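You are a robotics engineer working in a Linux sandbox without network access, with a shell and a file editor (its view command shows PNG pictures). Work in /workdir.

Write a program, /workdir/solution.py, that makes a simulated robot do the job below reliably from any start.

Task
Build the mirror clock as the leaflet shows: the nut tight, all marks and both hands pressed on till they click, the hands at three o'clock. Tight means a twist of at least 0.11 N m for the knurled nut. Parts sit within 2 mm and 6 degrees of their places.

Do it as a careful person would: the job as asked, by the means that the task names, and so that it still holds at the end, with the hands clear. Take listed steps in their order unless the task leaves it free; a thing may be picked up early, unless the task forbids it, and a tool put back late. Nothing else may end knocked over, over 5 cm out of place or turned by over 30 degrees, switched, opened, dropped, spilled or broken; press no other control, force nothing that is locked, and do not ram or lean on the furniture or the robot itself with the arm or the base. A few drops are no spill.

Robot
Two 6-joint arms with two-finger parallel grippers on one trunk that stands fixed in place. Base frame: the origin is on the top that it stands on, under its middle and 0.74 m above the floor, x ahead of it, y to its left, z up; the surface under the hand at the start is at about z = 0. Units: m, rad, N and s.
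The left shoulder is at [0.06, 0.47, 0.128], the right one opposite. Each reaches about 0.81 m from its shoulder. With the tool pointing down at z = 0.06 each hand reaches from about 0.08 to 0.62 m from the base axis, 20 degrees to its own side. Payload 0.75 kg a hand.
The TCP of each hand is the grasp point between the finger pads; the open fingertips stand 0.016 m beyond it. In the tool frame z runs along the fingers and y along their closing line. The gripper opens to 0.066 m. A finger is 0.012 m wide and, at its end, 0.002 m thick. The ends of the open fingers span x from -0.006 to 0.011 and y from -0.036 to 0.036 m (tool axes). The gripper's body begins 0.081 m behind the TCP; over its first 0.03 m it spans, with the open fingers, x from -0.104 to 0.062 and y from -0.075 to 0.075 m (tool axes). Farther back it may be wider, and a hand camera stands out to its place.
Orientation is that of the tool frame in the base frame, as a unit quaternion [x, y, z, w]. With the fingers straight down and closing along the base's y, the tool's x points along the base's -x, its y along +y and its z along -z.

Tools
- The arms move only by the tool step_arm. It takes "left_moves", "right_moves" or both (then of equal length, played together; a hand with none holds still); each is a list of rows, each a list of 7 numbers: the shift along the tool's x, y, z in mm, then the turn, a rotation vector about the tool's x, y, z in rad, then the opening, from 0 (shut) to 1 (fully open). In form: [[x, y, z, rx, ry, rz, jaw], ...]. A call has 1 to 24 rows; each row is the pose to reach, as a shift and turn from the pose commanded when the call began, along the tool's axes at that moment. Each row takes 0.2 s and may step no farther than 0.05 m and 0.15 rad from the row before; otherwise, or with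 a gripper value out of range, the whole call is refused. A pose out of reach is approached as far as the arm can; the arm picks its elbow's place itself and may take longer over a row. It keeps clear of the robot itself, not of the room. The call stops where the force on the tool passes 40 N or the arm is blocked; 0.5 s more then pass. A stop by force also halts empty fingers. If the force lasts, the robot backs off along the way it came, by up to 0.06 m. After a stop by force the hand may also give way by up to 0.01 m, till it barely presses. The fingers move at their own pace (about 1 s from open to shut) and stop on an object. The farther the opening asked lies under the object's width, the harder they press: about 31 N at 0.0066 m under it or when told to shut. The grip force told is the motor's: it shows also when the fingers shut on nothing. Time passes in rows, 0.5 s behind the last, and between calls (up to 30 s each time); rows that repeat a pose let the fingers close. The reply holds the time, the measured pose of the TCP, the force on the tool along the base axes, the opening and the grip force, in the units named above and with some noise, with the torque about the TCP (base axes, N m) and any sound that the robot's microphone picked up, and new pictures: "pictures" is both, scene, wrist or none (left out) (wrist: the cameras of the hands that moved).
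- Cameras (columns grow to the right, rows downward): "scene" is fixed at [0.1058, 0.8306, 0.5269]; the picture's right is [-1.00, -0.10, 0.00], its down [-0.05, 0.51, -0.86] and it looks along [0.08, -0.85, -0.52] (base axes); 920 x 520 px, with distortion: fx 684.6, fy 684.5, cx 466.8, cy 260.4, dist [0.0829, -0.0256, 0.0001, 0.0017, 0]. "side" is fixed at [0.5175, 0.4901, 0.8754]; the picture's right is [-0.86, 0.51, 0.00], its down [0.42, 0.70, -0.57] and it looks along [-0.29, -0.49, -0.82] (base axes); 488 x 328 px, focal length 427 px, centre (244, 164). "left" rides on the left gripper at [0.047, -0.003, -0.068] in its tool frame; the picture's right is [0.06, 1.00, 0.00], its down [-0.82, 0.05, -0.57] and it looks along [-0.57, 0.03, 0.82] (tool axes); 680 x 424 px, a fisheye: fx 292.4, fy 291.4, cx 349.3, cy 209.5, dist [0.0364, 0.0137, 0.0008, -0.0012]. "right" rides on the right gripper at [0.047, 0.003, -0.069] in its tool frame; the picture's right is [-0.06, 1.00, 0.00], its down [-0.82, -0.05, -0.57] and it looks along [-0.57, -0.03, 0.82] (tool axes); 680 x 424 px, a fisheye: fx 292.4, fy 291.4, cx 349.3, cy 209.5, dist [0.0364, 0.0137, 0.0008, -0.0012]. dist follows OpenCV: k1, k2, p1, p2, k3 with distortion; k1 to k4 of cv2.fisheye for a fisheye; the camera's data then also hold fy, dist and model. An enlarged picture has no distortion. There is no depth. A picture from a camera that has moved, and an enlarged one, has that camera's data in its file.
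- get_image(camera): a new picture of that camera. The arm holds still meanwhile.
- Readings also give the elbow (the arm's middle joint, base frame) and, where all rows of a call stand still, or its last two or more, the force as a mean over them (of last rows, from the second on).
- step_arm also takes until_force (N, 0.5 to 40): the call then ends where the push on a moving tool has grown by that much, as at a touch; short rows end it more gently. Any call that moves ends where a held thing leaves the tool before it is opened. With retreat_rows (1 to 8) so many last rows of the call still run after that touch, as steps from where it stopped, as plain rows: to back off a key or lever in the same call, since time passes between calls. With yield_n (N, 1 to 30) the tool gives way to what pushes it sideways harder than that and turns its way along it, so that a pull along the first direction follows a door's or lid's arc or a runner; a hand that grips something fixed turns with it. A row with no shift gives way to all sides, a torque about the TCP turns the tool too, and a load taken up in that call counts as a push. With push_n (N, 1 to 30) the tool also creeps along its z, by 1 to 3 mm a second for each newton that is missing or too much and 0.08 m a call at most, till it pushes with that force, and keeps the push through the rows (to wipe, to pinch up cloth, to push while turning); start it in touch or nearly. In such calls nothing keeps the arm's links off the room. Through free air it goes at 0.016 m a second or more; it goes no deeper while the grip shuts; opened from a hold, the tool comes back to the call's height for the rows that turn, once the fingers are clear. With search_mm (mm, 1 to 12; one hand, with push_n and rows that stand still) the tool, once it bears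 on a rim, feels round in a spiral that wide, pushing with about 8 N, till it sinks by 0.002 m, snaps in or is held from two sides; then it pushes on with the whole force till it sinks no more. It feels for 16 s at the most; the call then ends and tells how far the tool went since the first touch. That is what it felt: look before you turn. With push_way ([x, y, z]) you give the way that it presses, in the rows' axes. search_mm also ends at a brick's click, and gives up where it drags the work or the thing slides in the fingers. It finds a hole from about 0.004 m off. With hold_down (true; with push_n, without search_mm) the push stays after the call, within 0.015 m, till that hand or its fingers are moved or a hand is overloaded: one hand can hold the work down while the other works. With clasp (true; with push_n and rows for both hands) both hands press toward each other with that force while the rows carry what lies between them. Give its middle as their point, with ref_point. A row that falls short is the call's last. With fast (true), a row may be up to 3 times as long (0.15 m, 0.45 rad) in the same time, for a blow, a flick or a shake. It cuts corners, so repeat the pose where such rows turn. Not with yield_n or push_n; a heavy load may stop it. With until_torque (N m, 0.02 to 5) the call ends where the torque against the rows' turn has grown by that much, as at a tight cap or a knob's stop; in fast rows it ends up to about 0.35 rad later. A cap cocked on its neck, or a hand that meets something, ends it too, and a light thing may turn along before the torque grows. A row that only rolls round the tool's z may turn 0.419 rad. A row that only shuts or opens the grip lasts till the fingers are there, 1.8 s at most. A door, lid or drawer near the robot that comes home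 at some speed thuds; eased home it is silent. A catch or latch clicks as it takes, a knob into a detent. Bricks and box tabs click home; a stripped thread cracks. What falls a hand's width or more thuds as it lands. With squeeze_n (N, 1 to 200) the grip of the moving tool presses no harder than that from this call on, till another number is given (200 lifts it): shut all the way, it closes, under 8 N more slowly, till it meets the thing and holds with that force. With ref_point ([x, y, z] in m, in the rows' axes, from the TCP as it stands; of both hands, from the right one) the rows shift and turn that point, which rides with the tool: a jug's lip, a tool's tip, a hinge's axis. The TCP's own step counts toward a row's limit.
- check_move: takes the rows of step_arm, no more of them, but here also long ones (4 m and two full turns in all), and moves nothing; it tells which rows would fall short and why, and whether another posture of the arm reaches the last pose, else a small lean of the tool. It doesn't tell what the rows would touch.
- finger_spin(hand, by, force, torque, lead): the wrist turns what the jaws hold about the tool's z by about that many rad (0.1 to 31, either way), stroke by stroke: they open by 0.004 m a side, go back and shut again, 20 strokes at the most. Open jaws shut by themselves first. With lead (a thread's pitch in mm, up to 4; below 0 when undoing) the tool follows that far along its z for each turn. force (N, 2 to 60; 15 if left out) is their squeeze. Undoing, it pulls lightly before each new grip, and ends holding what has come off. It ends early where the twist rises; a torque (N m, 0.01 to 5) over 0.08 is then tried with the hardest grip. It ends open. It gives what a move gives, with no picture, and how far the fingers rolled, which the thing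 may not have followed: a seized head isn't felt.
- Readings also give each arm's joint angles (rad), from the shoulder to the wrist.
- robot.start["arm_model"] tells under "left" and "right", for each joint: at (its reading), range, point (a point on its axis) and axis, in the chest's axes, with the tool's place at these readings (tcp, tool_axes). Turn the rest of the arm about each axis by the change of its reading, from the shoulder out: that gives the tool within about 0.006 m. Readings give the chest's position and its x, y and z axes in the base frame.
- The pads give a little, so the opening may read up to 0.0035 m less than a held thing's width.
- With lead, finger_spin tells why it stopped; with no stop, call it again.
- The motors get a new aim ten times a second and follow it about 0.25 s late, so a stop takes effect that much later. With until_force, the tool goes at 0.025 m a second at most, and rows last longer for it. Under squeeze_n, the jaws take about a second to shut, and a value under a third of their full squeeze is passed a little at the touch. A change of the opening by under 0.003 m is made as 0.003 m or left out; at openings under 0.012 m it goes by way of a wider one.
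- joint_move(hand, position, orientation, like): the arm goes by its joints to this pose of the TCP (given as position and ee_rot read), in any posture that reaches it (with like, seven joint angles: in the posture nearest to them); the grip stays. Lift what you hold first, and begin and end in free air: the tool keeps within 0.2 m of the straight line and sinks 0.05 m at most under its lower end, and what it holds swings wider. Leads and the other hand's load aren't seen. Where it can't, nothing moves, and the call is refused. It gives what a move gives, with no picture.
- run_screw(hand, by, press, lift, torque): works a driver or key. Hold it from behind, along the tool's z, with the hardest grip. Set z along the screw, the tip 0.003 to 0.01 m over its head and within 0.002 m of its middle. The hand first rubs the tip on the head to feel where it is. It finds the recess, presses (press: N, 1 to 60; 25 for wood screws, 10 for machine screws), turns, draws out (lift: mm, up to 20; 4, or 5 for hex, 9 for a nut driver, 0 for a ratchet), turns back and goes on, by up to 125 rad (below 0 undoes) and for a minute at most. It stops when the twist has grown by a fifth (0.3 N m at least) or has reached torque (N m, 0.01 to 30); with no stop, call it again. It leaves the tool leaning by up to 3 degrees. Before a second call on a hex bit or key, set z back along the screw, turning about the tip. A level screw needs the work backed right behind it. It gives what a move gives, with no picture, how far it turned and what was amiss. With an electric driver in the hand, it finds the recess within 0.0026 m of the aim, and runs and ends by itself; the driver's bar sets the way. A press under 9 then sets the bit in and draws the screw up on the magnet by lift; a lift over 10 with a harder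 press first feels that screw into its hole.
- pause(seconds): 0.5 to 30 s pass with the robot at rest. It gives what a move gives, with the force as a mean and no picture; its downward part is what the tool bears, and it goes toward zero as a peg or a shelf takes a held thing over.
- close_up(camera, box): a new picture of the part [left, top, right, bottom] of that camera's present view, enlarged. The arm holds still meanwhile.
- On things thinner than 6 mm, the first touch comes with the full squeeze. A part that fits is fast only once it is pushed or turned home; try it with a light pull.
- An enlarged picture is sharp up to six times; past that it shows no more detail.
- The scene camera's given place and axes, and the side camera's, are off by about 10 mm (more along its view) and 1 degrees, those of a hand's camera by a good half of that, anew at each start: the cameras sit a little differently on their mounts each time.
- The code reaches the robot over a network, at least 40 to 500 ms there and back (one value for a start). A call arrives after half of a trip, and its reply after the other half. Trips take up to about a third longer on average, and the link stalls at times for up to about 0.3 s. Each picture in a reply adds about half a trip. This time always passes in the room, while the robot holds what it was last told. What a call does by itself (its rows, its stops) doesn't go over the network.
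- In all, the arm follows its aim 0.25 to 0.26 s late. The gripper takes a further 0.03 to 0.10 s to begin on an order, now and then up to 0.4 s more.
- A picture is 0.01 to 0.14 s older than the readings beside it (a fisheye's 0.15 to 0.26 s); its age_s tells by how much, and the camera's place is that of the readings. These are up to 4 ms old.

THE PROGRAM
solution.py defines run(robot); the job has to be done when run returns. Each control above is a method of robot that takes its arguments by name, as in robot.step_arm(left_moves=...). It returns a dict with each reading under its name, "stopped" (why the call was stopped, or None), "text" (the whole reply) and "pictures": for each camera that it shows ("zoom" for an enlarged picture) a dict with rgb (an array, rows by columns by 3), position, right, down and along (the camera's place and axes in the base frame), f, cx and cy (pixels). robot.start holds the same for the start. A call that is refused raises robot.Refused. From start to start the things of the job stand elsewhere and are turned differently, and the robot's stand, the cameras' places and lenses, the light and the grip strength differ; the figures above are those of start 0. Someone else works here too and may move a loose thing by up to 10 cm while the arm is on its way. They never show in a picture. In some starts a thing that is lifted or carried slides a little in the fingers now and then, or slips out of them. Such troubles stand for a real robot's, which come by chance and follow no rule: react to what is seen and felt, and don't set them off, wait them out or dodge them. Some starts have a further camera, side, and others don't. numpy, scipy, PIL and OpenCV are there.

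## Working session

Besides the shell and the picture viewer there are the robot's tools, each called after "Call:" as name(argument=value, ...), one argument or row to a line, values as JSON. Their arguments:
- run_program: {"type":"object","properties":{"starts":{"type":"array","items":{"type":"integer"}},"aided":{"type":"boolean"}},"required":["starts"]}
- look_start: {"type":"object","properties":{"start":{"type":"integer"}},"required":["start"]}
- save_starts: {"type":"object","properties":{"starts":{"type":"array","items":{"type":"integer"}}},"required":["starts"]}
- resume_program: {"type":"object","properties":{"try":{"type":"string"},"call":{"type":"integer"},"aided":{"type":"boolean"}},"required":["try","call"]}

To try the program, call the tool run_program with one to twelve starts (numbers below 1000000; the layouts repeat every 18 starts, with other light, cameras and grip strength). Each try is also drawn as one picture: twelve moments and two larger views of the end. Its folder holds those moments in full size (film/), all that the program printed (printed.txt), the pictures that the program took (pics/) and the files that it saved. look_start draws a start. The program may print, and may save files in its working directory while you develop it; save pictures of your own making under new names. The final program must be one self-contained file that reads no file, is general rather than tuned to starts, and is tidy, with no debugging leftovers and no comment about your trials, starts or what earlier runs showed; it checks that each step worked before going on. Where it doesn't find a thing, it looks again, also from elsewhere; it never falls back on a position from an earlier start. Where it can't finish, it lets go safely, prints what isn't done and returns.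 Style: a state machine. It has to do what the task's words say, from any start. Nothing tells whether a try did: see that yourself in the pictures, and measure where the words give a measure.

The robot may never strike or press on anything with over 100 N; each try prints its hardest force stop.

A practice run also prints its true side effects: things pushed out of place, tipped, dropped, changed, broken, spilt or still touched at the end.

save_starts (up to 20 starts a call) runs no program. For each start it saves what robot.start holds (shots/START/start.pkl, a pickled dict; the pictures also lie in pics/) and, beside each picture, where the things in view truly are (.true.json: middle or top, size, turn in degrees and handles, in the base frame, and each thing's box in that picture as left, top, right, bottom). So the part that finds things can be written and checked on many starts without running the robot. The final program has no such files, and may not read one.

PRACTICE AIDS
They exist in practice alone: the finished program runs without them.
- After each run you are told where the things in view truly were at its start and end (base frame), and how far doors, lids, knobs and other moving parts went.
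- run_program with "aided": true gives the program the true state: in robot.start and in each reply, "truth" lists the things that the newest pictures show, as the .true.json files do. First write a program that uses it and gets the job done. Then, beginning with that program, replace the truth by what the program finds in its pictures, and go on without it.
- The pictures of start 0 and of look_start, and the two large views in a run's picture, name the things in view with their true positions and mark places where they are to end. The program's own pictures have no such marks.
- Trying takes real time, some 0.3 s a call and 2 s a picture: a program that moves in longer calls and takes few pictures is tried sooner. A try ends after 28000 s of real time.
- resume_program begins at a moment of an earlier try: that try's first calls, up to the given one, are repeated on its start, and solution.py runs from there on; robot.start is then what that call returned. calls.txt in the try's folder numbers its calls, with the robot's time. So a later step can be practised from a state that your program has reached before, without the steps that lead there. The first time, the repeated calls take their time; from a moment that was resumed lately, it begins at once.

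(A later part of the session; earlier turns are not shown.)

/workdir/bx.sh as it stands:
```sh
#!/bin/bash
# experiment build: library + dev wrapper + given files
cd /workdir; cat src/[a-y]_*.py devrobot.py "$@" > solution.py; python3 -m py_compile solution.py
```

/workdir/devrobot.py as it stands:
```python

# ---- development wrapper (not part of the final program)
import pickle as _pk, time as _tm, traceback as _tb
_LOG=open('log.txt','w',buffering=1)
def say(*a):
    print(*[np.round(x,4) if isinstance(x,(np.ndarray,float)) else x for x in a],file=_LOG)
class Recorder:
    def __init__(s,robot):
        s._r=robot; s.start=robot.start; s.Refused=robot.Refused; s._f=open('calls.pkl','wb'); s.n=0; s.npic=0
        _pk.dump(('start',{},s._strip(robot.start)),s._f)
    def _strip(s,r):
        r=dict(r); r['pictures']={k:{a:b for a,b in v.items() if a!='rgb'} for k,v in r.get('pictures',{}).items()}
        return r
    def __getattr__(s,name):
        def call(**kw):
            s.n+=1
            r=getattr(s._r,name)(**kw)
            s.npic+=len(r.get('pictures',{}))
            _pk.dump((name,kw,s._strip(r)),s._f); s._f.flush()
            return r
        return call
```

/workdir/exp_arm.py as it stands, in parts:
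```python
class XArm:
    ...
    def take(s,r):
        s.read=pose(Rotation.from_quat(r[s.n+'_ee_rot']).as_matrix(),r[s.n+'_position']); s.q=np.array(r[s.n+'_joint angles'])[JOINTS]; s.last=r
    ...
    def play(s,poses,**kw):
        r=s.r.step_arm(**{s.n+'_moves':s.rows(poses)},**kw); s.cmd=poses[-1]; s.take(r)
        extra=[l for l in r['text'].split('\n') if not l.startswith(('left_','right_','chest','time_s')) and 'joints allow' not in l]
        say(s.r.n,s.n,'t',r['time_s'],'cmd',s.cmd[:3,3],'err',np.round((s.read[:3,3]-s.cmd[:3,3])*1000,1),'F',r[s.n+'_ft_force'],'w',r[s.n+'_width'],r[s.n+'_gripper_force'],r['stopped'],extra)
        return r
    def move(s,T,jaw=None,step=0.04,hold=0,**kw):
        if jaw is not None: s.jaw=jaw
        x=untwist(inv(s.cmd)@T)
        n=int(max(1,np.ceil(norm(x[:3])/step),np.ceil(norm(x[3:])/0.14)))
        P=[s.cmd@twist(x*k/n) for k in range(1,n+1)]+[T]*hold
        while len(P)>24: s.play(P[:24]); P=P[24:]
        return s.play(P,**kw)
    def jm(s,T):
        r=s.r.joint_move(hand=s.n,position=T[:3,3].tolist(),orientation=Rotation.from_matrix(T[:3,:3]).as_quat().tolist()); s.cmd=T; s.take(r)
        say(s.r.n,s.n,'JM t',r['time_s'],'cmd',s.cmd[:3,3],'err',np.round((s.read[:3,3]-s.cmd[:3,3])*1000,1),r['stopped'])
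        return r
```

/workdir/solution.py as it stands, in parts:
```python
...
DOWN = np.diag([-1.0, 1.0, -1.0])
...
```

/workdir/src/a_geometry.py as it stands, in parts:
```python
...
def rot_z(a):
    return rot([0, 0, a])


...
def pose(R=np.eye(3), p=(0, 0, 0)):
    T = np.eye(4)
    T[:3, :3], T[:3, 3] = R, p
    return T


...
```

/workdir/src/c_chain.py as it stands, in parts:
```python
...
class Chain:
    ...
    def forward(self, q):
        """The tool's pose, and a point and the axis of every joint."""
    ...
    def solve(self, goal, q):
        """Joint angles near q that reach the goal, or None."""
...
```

View /workdir/my/p.png

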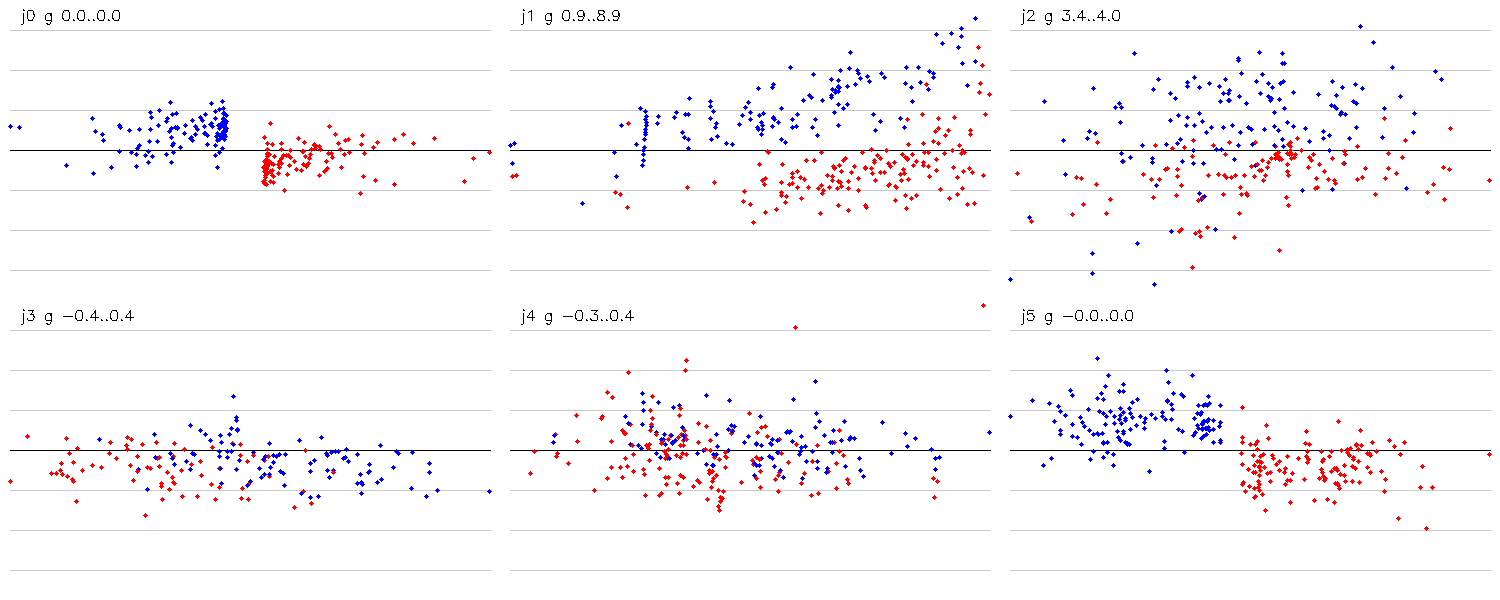

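```bash
cd /workdir && cat > e2.py <<'EOF'
def run(robot):
    robot=Recorder(robot)
    A={s:XArm(robot,s) for s in ('left','right')}
    A['right'].move(pose(rot_z(0.9)@DOWN,[0.25,-0.28,0.22]))
    a=A['left']
    def show(tag,q0):
        q=a.ch.solve(a.read,a.q)
        say('##',tag,np.round((q-q0)*1000,1),'pos',np.round((a.read[:3,3]-a.ch.forward(q0)[0][:3,3])*1000,1))
    amp=np.array([.012,.025,.025,.015,.015,.015])
    for p in ([0.26,0.0,0.12],[0.26,0.1,0.12],[0.15,0.25,0.08]):
        T=pose(rot_z(-0.8)@DOWN,p); a.move(T); a.jm(T); q0=a.ch.solve(T,a.q); F=lambda d:a.ch.forward(q0+d)[0]
        show('jm',q0)
        for s in (1,-1):
            a.play([F(-s*amp*1.5)]*2+[F(-s*amp*k) for k in (1,.6,.3,0)]); show('from%d'%-s,q0)
            a.take(robot.pause(seconds=1.5)); show(' 1.5s',q0)
            a.take(robot.pause(seconds=3)); show(' 3s',q0)
            for k in (1,2,3):
                a.play([F(s*0.002*k*np.ones(6))]); show('  step%d'%(s*2*k),q0)
        for s in (1,-1):
            a.play([F(s*amp*k) for k in (1.3,-1.1,0.9,-0.75,0.6,-0.5,0.4,-0.3,0.2,-0.1,0)]); show('dither1 %d'%s,q0)
        for s in (1,-1):
            a.play([F(s*amp*k) for k in np.repeat([1.1,-0.9,0.75,-0.6,0.5,-0.4,0.3,-0.2,0],2)]); show('dither2 %d'%s,q0)
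        for s in (1,-1):
            a.play([pose(p=[0,0,s*0.03*k])@T for k in (1,1,.7,.4,.2,.1,0)]); show('vertical from %d'%s,q0)
EOF
./bx.sh exp_arm.py e2.py
```

```text
(no output)
```

Call:
run_program(
  starts=[0,5],
)

```text
start 0: the program crashed; ended at 26 s after 16 calls; force stops 0; side effects: none; picture: runs/006_start0/film.png
truly, at the start (base frame, m): centre rosette middle [0.378, 0.243, 0.013], turned -49.0 degrees; yellow round mark middle [0.259, -0.241, 0.016], turned -152.0 degrees; green round mark middle [0.287, -0.365, 0.011], turned -179.0 degrees; red diamond mark middle [0.32, -0.182, 0.016], turned -39.0 degrees; green round mark middle [0.157, -0.161, 0.011], turned -91.0 degrees; yellow round mark middle [0.165, -0.278, 0.012], turned -74.0 degrees; red diamond mark middle [0.215, -0.24, 0.016], turned 12.0 degrees; yellow round mark middle [0.272, 0.162, 0.016], turned 29.0 degrees; green round mark middle [0.27, 0.22, 0.016], turned 46.0 degrees; red diamond mark middle [0.158, 0.359, 0.008], turned -61.0 degrees; green round mark middle [0.117, 0.213, 0.008], turned 60.0 degrees; yellow round mark middle [0.218, 0.183, 0.016], turned 1.0 degrees; red diamond mark middle [0.115, 0.106, 0.008], turned -130.0 degrees; knurled nut middle [0.374, -0.329, 0.013], turned 102.0 degrees; hour hand middle [0.372, 0.149, 0.013], turned 147.0 degrees; minute hand middle [0.399, -0.248, 0.015], turned 155.0 degrees
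truly, at the end (base frame, m): centre rosette middle [0.378, 0.243, 0.013], turned -49.0 degrees; yellow round mark middle [0.259, -0.241, 0.016], turned -152.0 degrees; green round mark middle [0.287, -0.365, 0.011], turned -179.0 degrees; red diamond mark middle [0.32, -0.182, 0.016], turned -39.0 degrees; green round mark middle [0.157, -0.161, 0.011], turned -91.0 degrees; yellow round mark middle [0.165, -0.278, 0.012], turned -74.0 degrees; red diamond mark middle [0.215, -0.24, 0.016], turned 12.0 degrees; yellow round mark middle [0.272, 0.162, 0.016], turned 29.0 degrees; green round mark middle [0.27, 0.22, 0.016], turned 46.0 degrees; red diamond mark middle [0.158, 0.359, 0.008], turned -61.0 degrees; green round mark middle [0.117, 0.213, 0.008], turned 60.0 degrees; yellow round mark middle [0.218, 0.183, 0.016], turned 1.0 degrees; red diamond mark middle [0.115, 0.106, 0.008], turned -130.0 degrees; knurled nut middle [0.374, -0.329, 0.013], turned 102.0 degrees; hour hand middle [0.372, 0.149, 0.013], turned 147.0 degrees; minute hand middle [0.399, -0.248, 0.015], turned 155.0 degrees
Traceback (most recent call last):
  File "solution.py", line 469, in run
    a.play([F(s*amp*k) for k in (1.3,-1.1,0.9,-0.75,0.6,-0.5,0.4,-0.3,0.2,-0.1,0)]); show('dither1 %d'%s,q0)
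    ~~~~~~^^^^^^^^^^^^^^^^^^^^^^^^^^^^^^^^^^^^^^^^^^^^^^^^^^^^^^^^^^^^^^^^^^^^^^^^^
  File "solution.py", line 435, in play
    r=s.r.step_arm(**{s.n+'_moves':s.rows(poses)},**kw); s.cmd=poses[-1]; s.take(r)
  File "solution.py", line 421, in call
    r=getattr(s._r,name)(**kw)
Refused: row 2 steps farther than a row can; nothing moved

start 5: the program crashed; ended at 25 s after 16 calls; force stops 0; side effects: none; picture: runs/006_start5/film.png
truly, at the start (base frame, m): centre rosette middle [0.352, 0.383, 0.012], turned -26.0 degrees; yellow round mark middle [0.272, -0.192, 0.016], turned -73.0 degrees; green round mark middle [0.271, -0.244, 0.016], turned -137.0 degrees; red diamond mark middle [0.339, -0.174, 0.016], turned -97.0 degrees; green round mark middle [0.196, -0.13, 0.016], turned 65.0 degrees; yellow round mark middle [0.205, -0.286, 0.016], turned 0.0 degrees; red diamond mark middle [0.215, -0.19, 0.016], turned 12.0 degrees; yellow round mark middle [0.284, 0.189, 0.016], turned -8.0 degrees; green round mark middle [0.29, 0.253, 0.016], turned 34.0 degrees; red diamond mark middle [0.28, 0.334, 0.016], turned -4.0 degrees; green round mark middle [0.166, 0.358, 0.012], turned -150.0 degrees; yellow round mark middle [0.121, 0.293, 0.008], turned -74.0 degrees; red diamond mark middle [0.164, 0.21, 0.011], turned -48.0 degrees; knurled nut middle [0.32, -0.308, 0.009], turned 164.0 degrees; hour hand middle [0.385, 0.239, 0.013], turned 89.0 degrees; minute hand middle [0.414, -0.163, 0.015], turned -161.0 degrees
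truly, at the end (base frame, m): centre rosette middle [0.352, 0.383, 0.012], turned -26.0 degrees; yellow round mark middle [0.272, -0.192, 0.016], turned -73.0 degrees; green round mark middle [0.271, -0.244, 0.016], turned -137.0 degrees; red diamond mark middle [0.339, -0.174, 0.016], turned -97.0 degrees; green round mark middle [0.196, -0.13, 0.016], turned 65.0 degrees; yellow round mark middle [0.205, -0.286, 0.016], turned 0.0 degrees; red diamond mark middle [0.215, -0.19, 0.016], turned 12.0 degrees; yellow round mark middle [0.284, 0.189, 0.016], turned -8.0 degrees; green round mark middle [0.29, 0.253, 0.016], turned 34.0 degrees; red diamond mark middle [0.28, 0.334, 0.016], turned -4.0 degrees; green round mark middle [0.166, 0.358, 0.012], turned -150.0 degrees; yellow round mark middle [0.121, 0.293, 0.008], turned -74.0 degrees; red diamond mark middle [0.164, 0.21, 0.011], turned -48.0 degrees; knurled nut middle [0.32, -0.308, 0.009], turned 164.0 degrees; hour hand middle [0.385, 0.239, 0.013], turned 89.0 degrees; minute hand middle [0.414, -0.163, 0.015], turned -161.0 degrees
Traceback (most recent call last):
  File "solution.py", line 469, in run
    a.play([F(s*amp*k) for k in (1.3,-1.1,0.9,-0.75,0.6,-0.5,0.4,-0.3,0.2,-0.1,0)]); show('dither1 %d'%s,q0)
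    ~~~~~~^^^^^^^^^^^^^^^^^^^^^^^^^^^^^^^^^^^^^^^^^^^^^^^^^^^^^^^^^^^^^^^^^^^^^^^^^
  File "solution.py", line 435, in play
    r=s.r.step_arm(**{s.n+'_moves':s.rows(poses)},**kw); s.cmd=poses[-1]; s.take(r)
  File "solution.py", line 421, in call
    r=getattr(s._r,name)(**kw)
Refused: row 2 steps farther than a row can; nothing moved
```

```bash
cd /workdir && grep '##' runs/006_start0/log.txt; sed -i 's/amp=np.array(\[.012,.025,.025,.015,.015,.015\])/amp=np.array([.010,.020,-.020,.010,.010,.012])/; s/F(s\*0.002\*k\*np.ones(6))/F(s*0.002*k*np.sign(amp))/' e2.py; ./bx.sh exp_arm.py e2.py
```

```text
## jm [-1.6  6.8  5.  -1.6 -2.   6.4] pos [ 0.7  1.2 -5. ]
## from-1 [-2.9 11.4  1.3 -1.7  0.  -3.8] pos [ 1.5  1.1 -6.2]
##  1.5s [-2.4 12.3  4.1 -0.3  0.6 -3.4] pos [ 0.7  1.6 -7.5]
##  3s [-1.6 13.5  3.4 -1.8  1.4 -2.6] pos [ 0.6  1.6 -7.9]
##   step2 [-1.9 16.   6.6 -0.4 -2.8 -3. ] pos [  0.5   1.5 -10.1]
##   step4 [-1.6 14.8 12.5  2.2  3.9 -2.9] pos [ -1.2   3.7 -11.2]
##   step6 [ 2.1 15.5 19.1  2.3 -0.6 -1.9] pos [ -3.2   3.6 -13.5]
## from1 [ 3.8 36.1 11.8  0.8  4.4  6.2] pos [ -3.6   3.2 -21.8]
##  1.5s [ 3.  34.1 12.4  2.1  1.6  1.6] pos [ -3.3   2.8 -21. ]
##  3s [ 3.4 31.5 13.7  0.8 -1.4  2.2] pos [ -3.1   2.5 -20.1]
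##   step-2 [ 1.7 32.5  9.5 -0.7  3.3  0.6] pos [ -2.    2.9 -19.3]
##   step-4 [-1.7 28.   4.8 -0.6 -1.7 -0.9] pos [  0.4   1.5 -15.7]
##   step-6 [-2.5 28.4  3.4 -2.  -2.1 -1.5] pos [  1.2   1.4 -15.5]
```

Call:
run_program(
  starts=[0],
)

```text
start 0: the program ran to its end; ended at 127 s after 61 calls; force stops 0; side effects: none; picture: runs/007_start0/film.png
truly, at the start (base frame, m): centre rosette middle [0.378, 0.243, 0.013], turned -49.0 degrees; yellow round mark middle [0.259, -0.241, 0.016], turned -152.0 degrees; green round mark middle [0.287, -0.365, 0.011], turned -179.0 degrees; red diamond mark middle [0.32, -0.182, 0.016], turned -39.0 degrees; green round mark middle [0.157, -0.161, 0.011], turned -91.0 degrees; yellow round mark middle [0.165, -0.278, 0.012], turned -74.0 degrees; red diamond mark middle [0.215, -0.24, 0.016], turned 12.0 degrees; yellow round mark middle [0.272, 0.162, 0.016], turned 29.0 degrees; green round mark middle [0.27, 0.22, 0.016], turned 46.0 degrees; red diamond mark middle [0.158, 0.359, 0.008], turned -61.0 degrees; green round mark middle [0.117, 0.213, 0.008], turned 60.0 degrees; yellow round mark middle [0.218, 0.183, 0.016], turned 1.0 degrees; red diamond mark middle [0.115, 0.106, 0.008], turned -130.0 degrees; knurled nut middle [0.374, -0.329, 0.013], turned 102.0 degrees; hour hand middle [0.372, 0.149, 0.013], turned 147.0 degrees; minute hand middle [0.399, -0.248, 0.015], turned 155.0 degrees
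truly, at the end (base frame, m): centre rosette middle [0.378, 0.243, 0.013], turned -49.0 degrees; yellow round mark middle [0.259, -0.241, 0.016], turned -152.0 degrees; green round mark middle [0.287, -0.365, 0.011], turned -179.0 degrees; red diamond mark middle [0.32, -0.182, 0.016], turned -39.0 degrees; green round mark middle [0.157, -0.161, 0.011], turned -91.0 degrees; yellow round mark middle [0.165, -0.278, 0.012], turned -74.0 degrees; red diamond mark middle [0.215, -0.24, 0.016], turned 12.0 degrees; yellow round mark middle [0.272, 0.162, 0.016], turned 29.0 degrees; green round mark middle [0.27, 0.22, 0.016], turned 46.0 degrees; red diamond mark middle [0.158, 0.359, 0.008], turned -61.0 degrees; green round mark middle [0.117, 0.213, 0.008], turned 60.0 degrees; yellow round mark middle [0.218, 0.183, 0.016], turned 1.0 degrees; red diamond mark middle [0.115, 0.106, 0.008], turned -130.0 degrees; knurled nut middle [0.374, -0.329, 0.013], turned 102.0 degrees; hour hand middle [0.372, 0.149, 0.013], turned 147.0 degrees; minute hand middle [0.399, -0.248, 0.015], turned 155.0 degrees
```

```bash
cd /workdir && grep '##' runs/007_start0/log.txt
```

```text
## jm [-1.6  6.8  5.  -1.6 -2.   6.4] pos [ 0.7  1.2 -5. ]
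## from-1 [-4.7  8.1 18.2 -3.4 -3.7 -5.5] pos [ 1.4  4.5 -9.5]
##  1.5s [-3.4  9.1 16.3 -3.3 -2.9 -4.2] pos [ 0.9  4.  -9.5]
##  3s [-2.4 10.9 13.3 -3.3 -1.6 -3.2] pos [ 0.6  3.4 -9.5]
##   step2 [-2.2 11.7 14.1 -0.6  2.5 -3.3] pos [ -0.4   4.1 -10.1]
##   step4 [-1.7 13.8 10.9  0.8  5.1 -2.9] pos [ -0.8   3.7 -10.2]
##   step6 [ 2.4 13.6 12.2 -0.5  2.5 -1.3] pos [ -2.4   2.8 -10.5]
## from1 [ 2.3 33.5  0.7  2.4  2.6  7.2] pos [ -2.    0.5 -17.3]
##  1.5s [ 1.7 31.7  4.2  0.9 -0.5  4.1] pos [ -1.5   0.9 -17.4]
##  3s [ 2.2 29.5  7.3 -0.5 -2.9  4.8] pos [ -1.6   1.1 -17.2]
##   step-2 [ 1.4 29.3  7.4 -0.6 -2.7  0.3] pos [ -1.2   1.3 -17.1]
##   step-4 [-1.4 29.1  9.   0.7 -2.7 -2.6] pos [ -0.3   2.1 -17.5]
##   step-6 [-1.1 29.9  7.3 -5.   0.8 -1.7] pos [  0.5   2.8 -17.4]
## dither1 1 [ 1.2 22.  13.4 -0.5 -4.3  3.8] pos [ -1.5   2.2 -15.2]
## dither1 -1 [ 1.1 19.7 11.9 -0.6  5.2  1.9] pos [ -2.    3.6 -13.5]
## dither2 1 [ 3.8 21.4  7.4 -1.8 -2.   2.9] pos [ -2.1   0.9 -13.1]
## dither2 -1 [-0.2 23.8  2.3 -3.3  2.2 -1. ] pos [  0.2   1.5 -12.8]
## vertical from 1 [ 0.1 22.3 -2.3 -0.4  5.4  0.9] pos [ -0.3   0.8 -10.7]
## vertical from -1 [ 0.8 28.3 15.3 -2.1  0.2  1.8] pos [ -1.6   3.8 -18.9]
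## jm [ 1.6 29.9  1.9 -0.5 -0.5  4.3] pos [ -0.9   0.5 -13.1]
## from-1 [-5.7  3.3 21.4  0.5 -4.8 -7. ] pos [-0.5  5.7 -7.5]
##  1.5s [-5.2  5.6 17.8  1.9 -1.8 -3.2] pos [-0.7  5.1 -7.4]
##  3s [-4.4  6.7 15.8  1.9 -0.9 -2.4] pos [-0.8  4.6 -7.3]
##   step2 [-1.1  5.7 16.6  0.7 -2.2  1.3] pos [-1.8  4.  -7.1]
##   step4 [ 1.8  6.3 16.4  0.7 -2.7  4.9] pos [-2.8  3.3 -7.3]
##   step6 [ 2.1  8.8 16.3  4.7 -0.4  4.1] pos [-3.8  3.3 -8.3]
## from1 [ 5.4 30.9 -1.2  0.6  6.  10.4] pos [ -2.7  -0.  -12.6]
##  1.5s [ 5.  29.9 -0.2  0.6  5.8 10. ] pos [ -2.7   0.3 -12.5]
##  3s [ 4.2 28.9  0.6  0.6  6.   9.2] pos [ -2.5   0.7 -12.3]
##   step-2 [ 3.2 25.9  4.   1.1  0.1  1.8] pos [ -2.1   0.6 -12. ]
##   step-4 [ 0.8 25.2  5.1  1.  -0.2 -0.6] pos [ -1.3   1.3 -12. ]
##   step-6 [-1.9 23.2  7.6 -0.4 -2.4 -5.5] pos [ -0.2   2.2 -11.9]
## dither1 1 [ 0.3 20.5  9.7  2.   4.2  2.2] pos [ -2.3   3.2 -11.3]
## dither1 -1 [ 0.7 16.3 10.9  1.   2.8  1.2] pos [-2.3  3.2 -9.9]
## dither2 1 [-1.8 21.  12.   0.2  2.5 -3. ] pos [ -1.4   4.1 -12.2]
## dither2 -1 [ 0.9 17.2 12.4 -0.6  1.7  0. ] pos [ -2.2   3.5 -10.7]
## vertical from 1 [ 1.  10.8 -3.9 -1.3  4.4  0.3] pos [-0.1 -0.2 -3.4]
## vertical from -1 [ 0.7 34.7 11.3 -1.   0.8 -0.2] pos [ -2.    3.5 -17.7]
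## jm [ -8.   13.4   2.5  -0.3   3.9 -11.6] pos [ 0.9  2.9 -3.8]
## from-1 [-0.3  2.8 14.7 -3.4 -0.5  0.4] pos [-1.4  5.1 -4.4]
##  1.5s [ 0.4  1.7 14.9 -3.4 -2.5  1. ] pos [-1.4  4.7 -4.2]
##  3s [ 0.3  3.7 11.9 -3.3 -1.4  0.9] pos [-1.1  4.  -3.9]
##   step2 [ 0.5  3.8 11.4 -3.3 -1.   1.1] pos [-1.1  3.9 -3.8]
##   step4 [ 4.3  8.8  8.8 -1.7  3.6  1.5] pos [-2.3  3.7 -4.3]
##   step6 [ 4.6 12.8  5.8  1.7  5.4  6.2] pos [-2.7  3.  -4.5]
## from1 [10.8 14.8  1.9  3.5  3.  11.6] pos [-3.7  0.7 -4. ]
##  1.5s [10.9 11.9  4.7  0.2  0.4 11.6] pos [-3.3  1.2 -4. ]
##  3s [ 9.  11.   5.1  1.8  2.3  8.8] pos [-3.3  1.7 -3.9]
##   step-2 [ 5.4 11.3  5.2  1.7  1.9  7. ] pos [-2.5  2.  -4. ]
##   step-4 [ 2.2 11.   5.1  1.7  2.3  3.9] pos [-1.8  2.3 -3.9]
##   step-6 [-5.1 10.2  5.5 -0.2  4.1 -8.7] pos [-0.1  3.5 -3.8]
## dither1 1 [-2.8  6.8  8.2 -1.8  3.3 -1.2] pos [-0.6  4.  -3.7]
## dither1 -1 [-0.5  4.   9.3 -0.1  6.5 -1.6] pos [-1.7  4.5 -3.3]
## dither2 1 [ 0.5  7.8 10.5 -1.7  0.1  0.3] pos [-1.4  3.9 -4.5]
## dither2 -1 [ 0.2  7.  10.1  1.6  4.2  1.9] pos [-2.1  4.3 -4.2]
## vertical from 1 [ 0.7  1.8  4.5  1.6 -2.1  3.2] pos [-0.9  1.  -1.6]
## vertical from -1 [-0.  14.3 17.1  1.6 -4.6  1.7] pos [-2.5  5.4 -7.7]
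```

```bash
cd /workdir && time python3 t6.py | tail -14; python3 - <<'EOF'
import pickle,numpy as np
st=pickle.load(open('shots/0/start.pkl','rb'))
print(st['arm_model']['left']); print(st['text'])
EOF
```

```text
[  13.1272   -1.7308    0.3064 -156.5198   -6.8875 -387.4651 1428.6414] 0.29837404158593284
[   8.902    -1.8786    0.3844 -170.684    -1.4423  379.1861  235.5911] 0.2823452556161638
[   9.0024   -1.9394    0.4033 -170.9031   -0.842   257.8451  348.5812] 0.24603453085291294
[   8.7588   -2.1413    0.5258 -170.6957   -0.4859  222.2408  367.1006] 0.24638129923566235
[   8.7186   -2.0865    0.512  -171.6801   -0.3541  222.6545  363.3369] 0.24291495400609062
[   8.5611   -2.1921    0.5656 -171.0633   -0.0049  221.0818  367.7549] 0.24230837316166035
[[  3.5  -3.3  -5.3   3.9 -13.3  -1.7]
 [ -2.9  -1.7   2.2  -6.3   2.7   2.7]
 [  3.4  -1.8 -13.7   0.9  -3.8   2.4]
 [  4.2   2.3  -1.4   4.7   3.5  -2.7]
 [ -6.4  -1.3   6.5  -5.3  -3.6  -7.8]
 [ -4.1   0.4  -2.2  -5.7   2.3   5.7]
 [  1.2  -0.3  -9.4   1.6  -6.2  -1.7]
 [  1.7  -5.6  12.    4.7  -9.1  -1.4]] [4.7952 2.4429 6.3866 5.2773 6.3877 6.8963] [-0.0003 -0.0538 -0.828  -0.0702  0.0456  0.1634]
{'at': [0.8779, 0.15743, 0.0, 1.20532, 0.0007, 1.79926, 0.87266], 'range': [[-3.05433, 3.05433], [-1.81514, 1.22173], [0.0, 0.0], [0.03491, 3.10669], [-3.05433, 3.05433], [-1.8326, 2.19911], [-3.05433, 3.05433]], 'point': [[0.06, 0.47, -0.048], [0.06, 0.47, 0.0], [0.06, 0.47, 0.0], [0.1276, 0.3886, 0.287], [0.2526, 0.238, 0.3283], [0.3151, 0.1627, 0.349], [0.3137, 0.1643, 0.2443]], 'axis': [[0.0, 0.0, -1.0], [0.7694, 0.6388, 0.0], [0.0, 0.0, 0.0], [0.7694, 0.6388, 0.0], [-0.625, 0.7528, -0.2067], [0.7695, 0.6387, -0.0006], [0.0135, -0.0153, 0.9998]], 'slides': [False, False, False, False, False, False, False], 'tcp': [0.3125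, 0.1658, 0.1493], 'tool_axes': [[-0.9999, 0.0045, 0.0128], [0.0047, 0.9999, 0.0152], [-0.0127, 0.0153, -0.9998]]}
time_s: 0.0
left_position: [0.3123, 0.1659, 0.2773]
left_ee_rot: [0.002, 1.0, 0.008, -0.006]
left_ft_force: [0.6, -0.5, 0.7]
left_torque: [0.04, 0.03, -0.06]
left_width: 0.066
left_gripper_force: 0.1
left_joint angles: [0.878, 0.157, 0.0, 1.206, 0.0, 1.799, 0.873]
left_elbow: [0.1271, 0.389, 0.4151]
right_position: [0.3195, -0.1493, 0.2323]
right_ee_rot: [-0.003, 1.0, -0.009, -0.007]
right_ft_force: [0.8, 0.0, 1.0]
right_torque: [0.0, -0.02, 0.01]
right_width: 0.066
right_gripper_force: 0.1
right_joint angles: [0.89, 0.199, 0.0, 1.3, 0.002, 1.665, 0.883]
right_elbow: [0.1338, -0.3782, 0.4099]
chest position: [0.0001, 0.0, 0.128]
chest axes: [[1.0, 0.0004, 0.0], [-0.0004, 1.0, 0.0], [0.0, 0.0, 1.0]]
real	0m14.219s
user	0m15.325s
sys	0m0.360s
```

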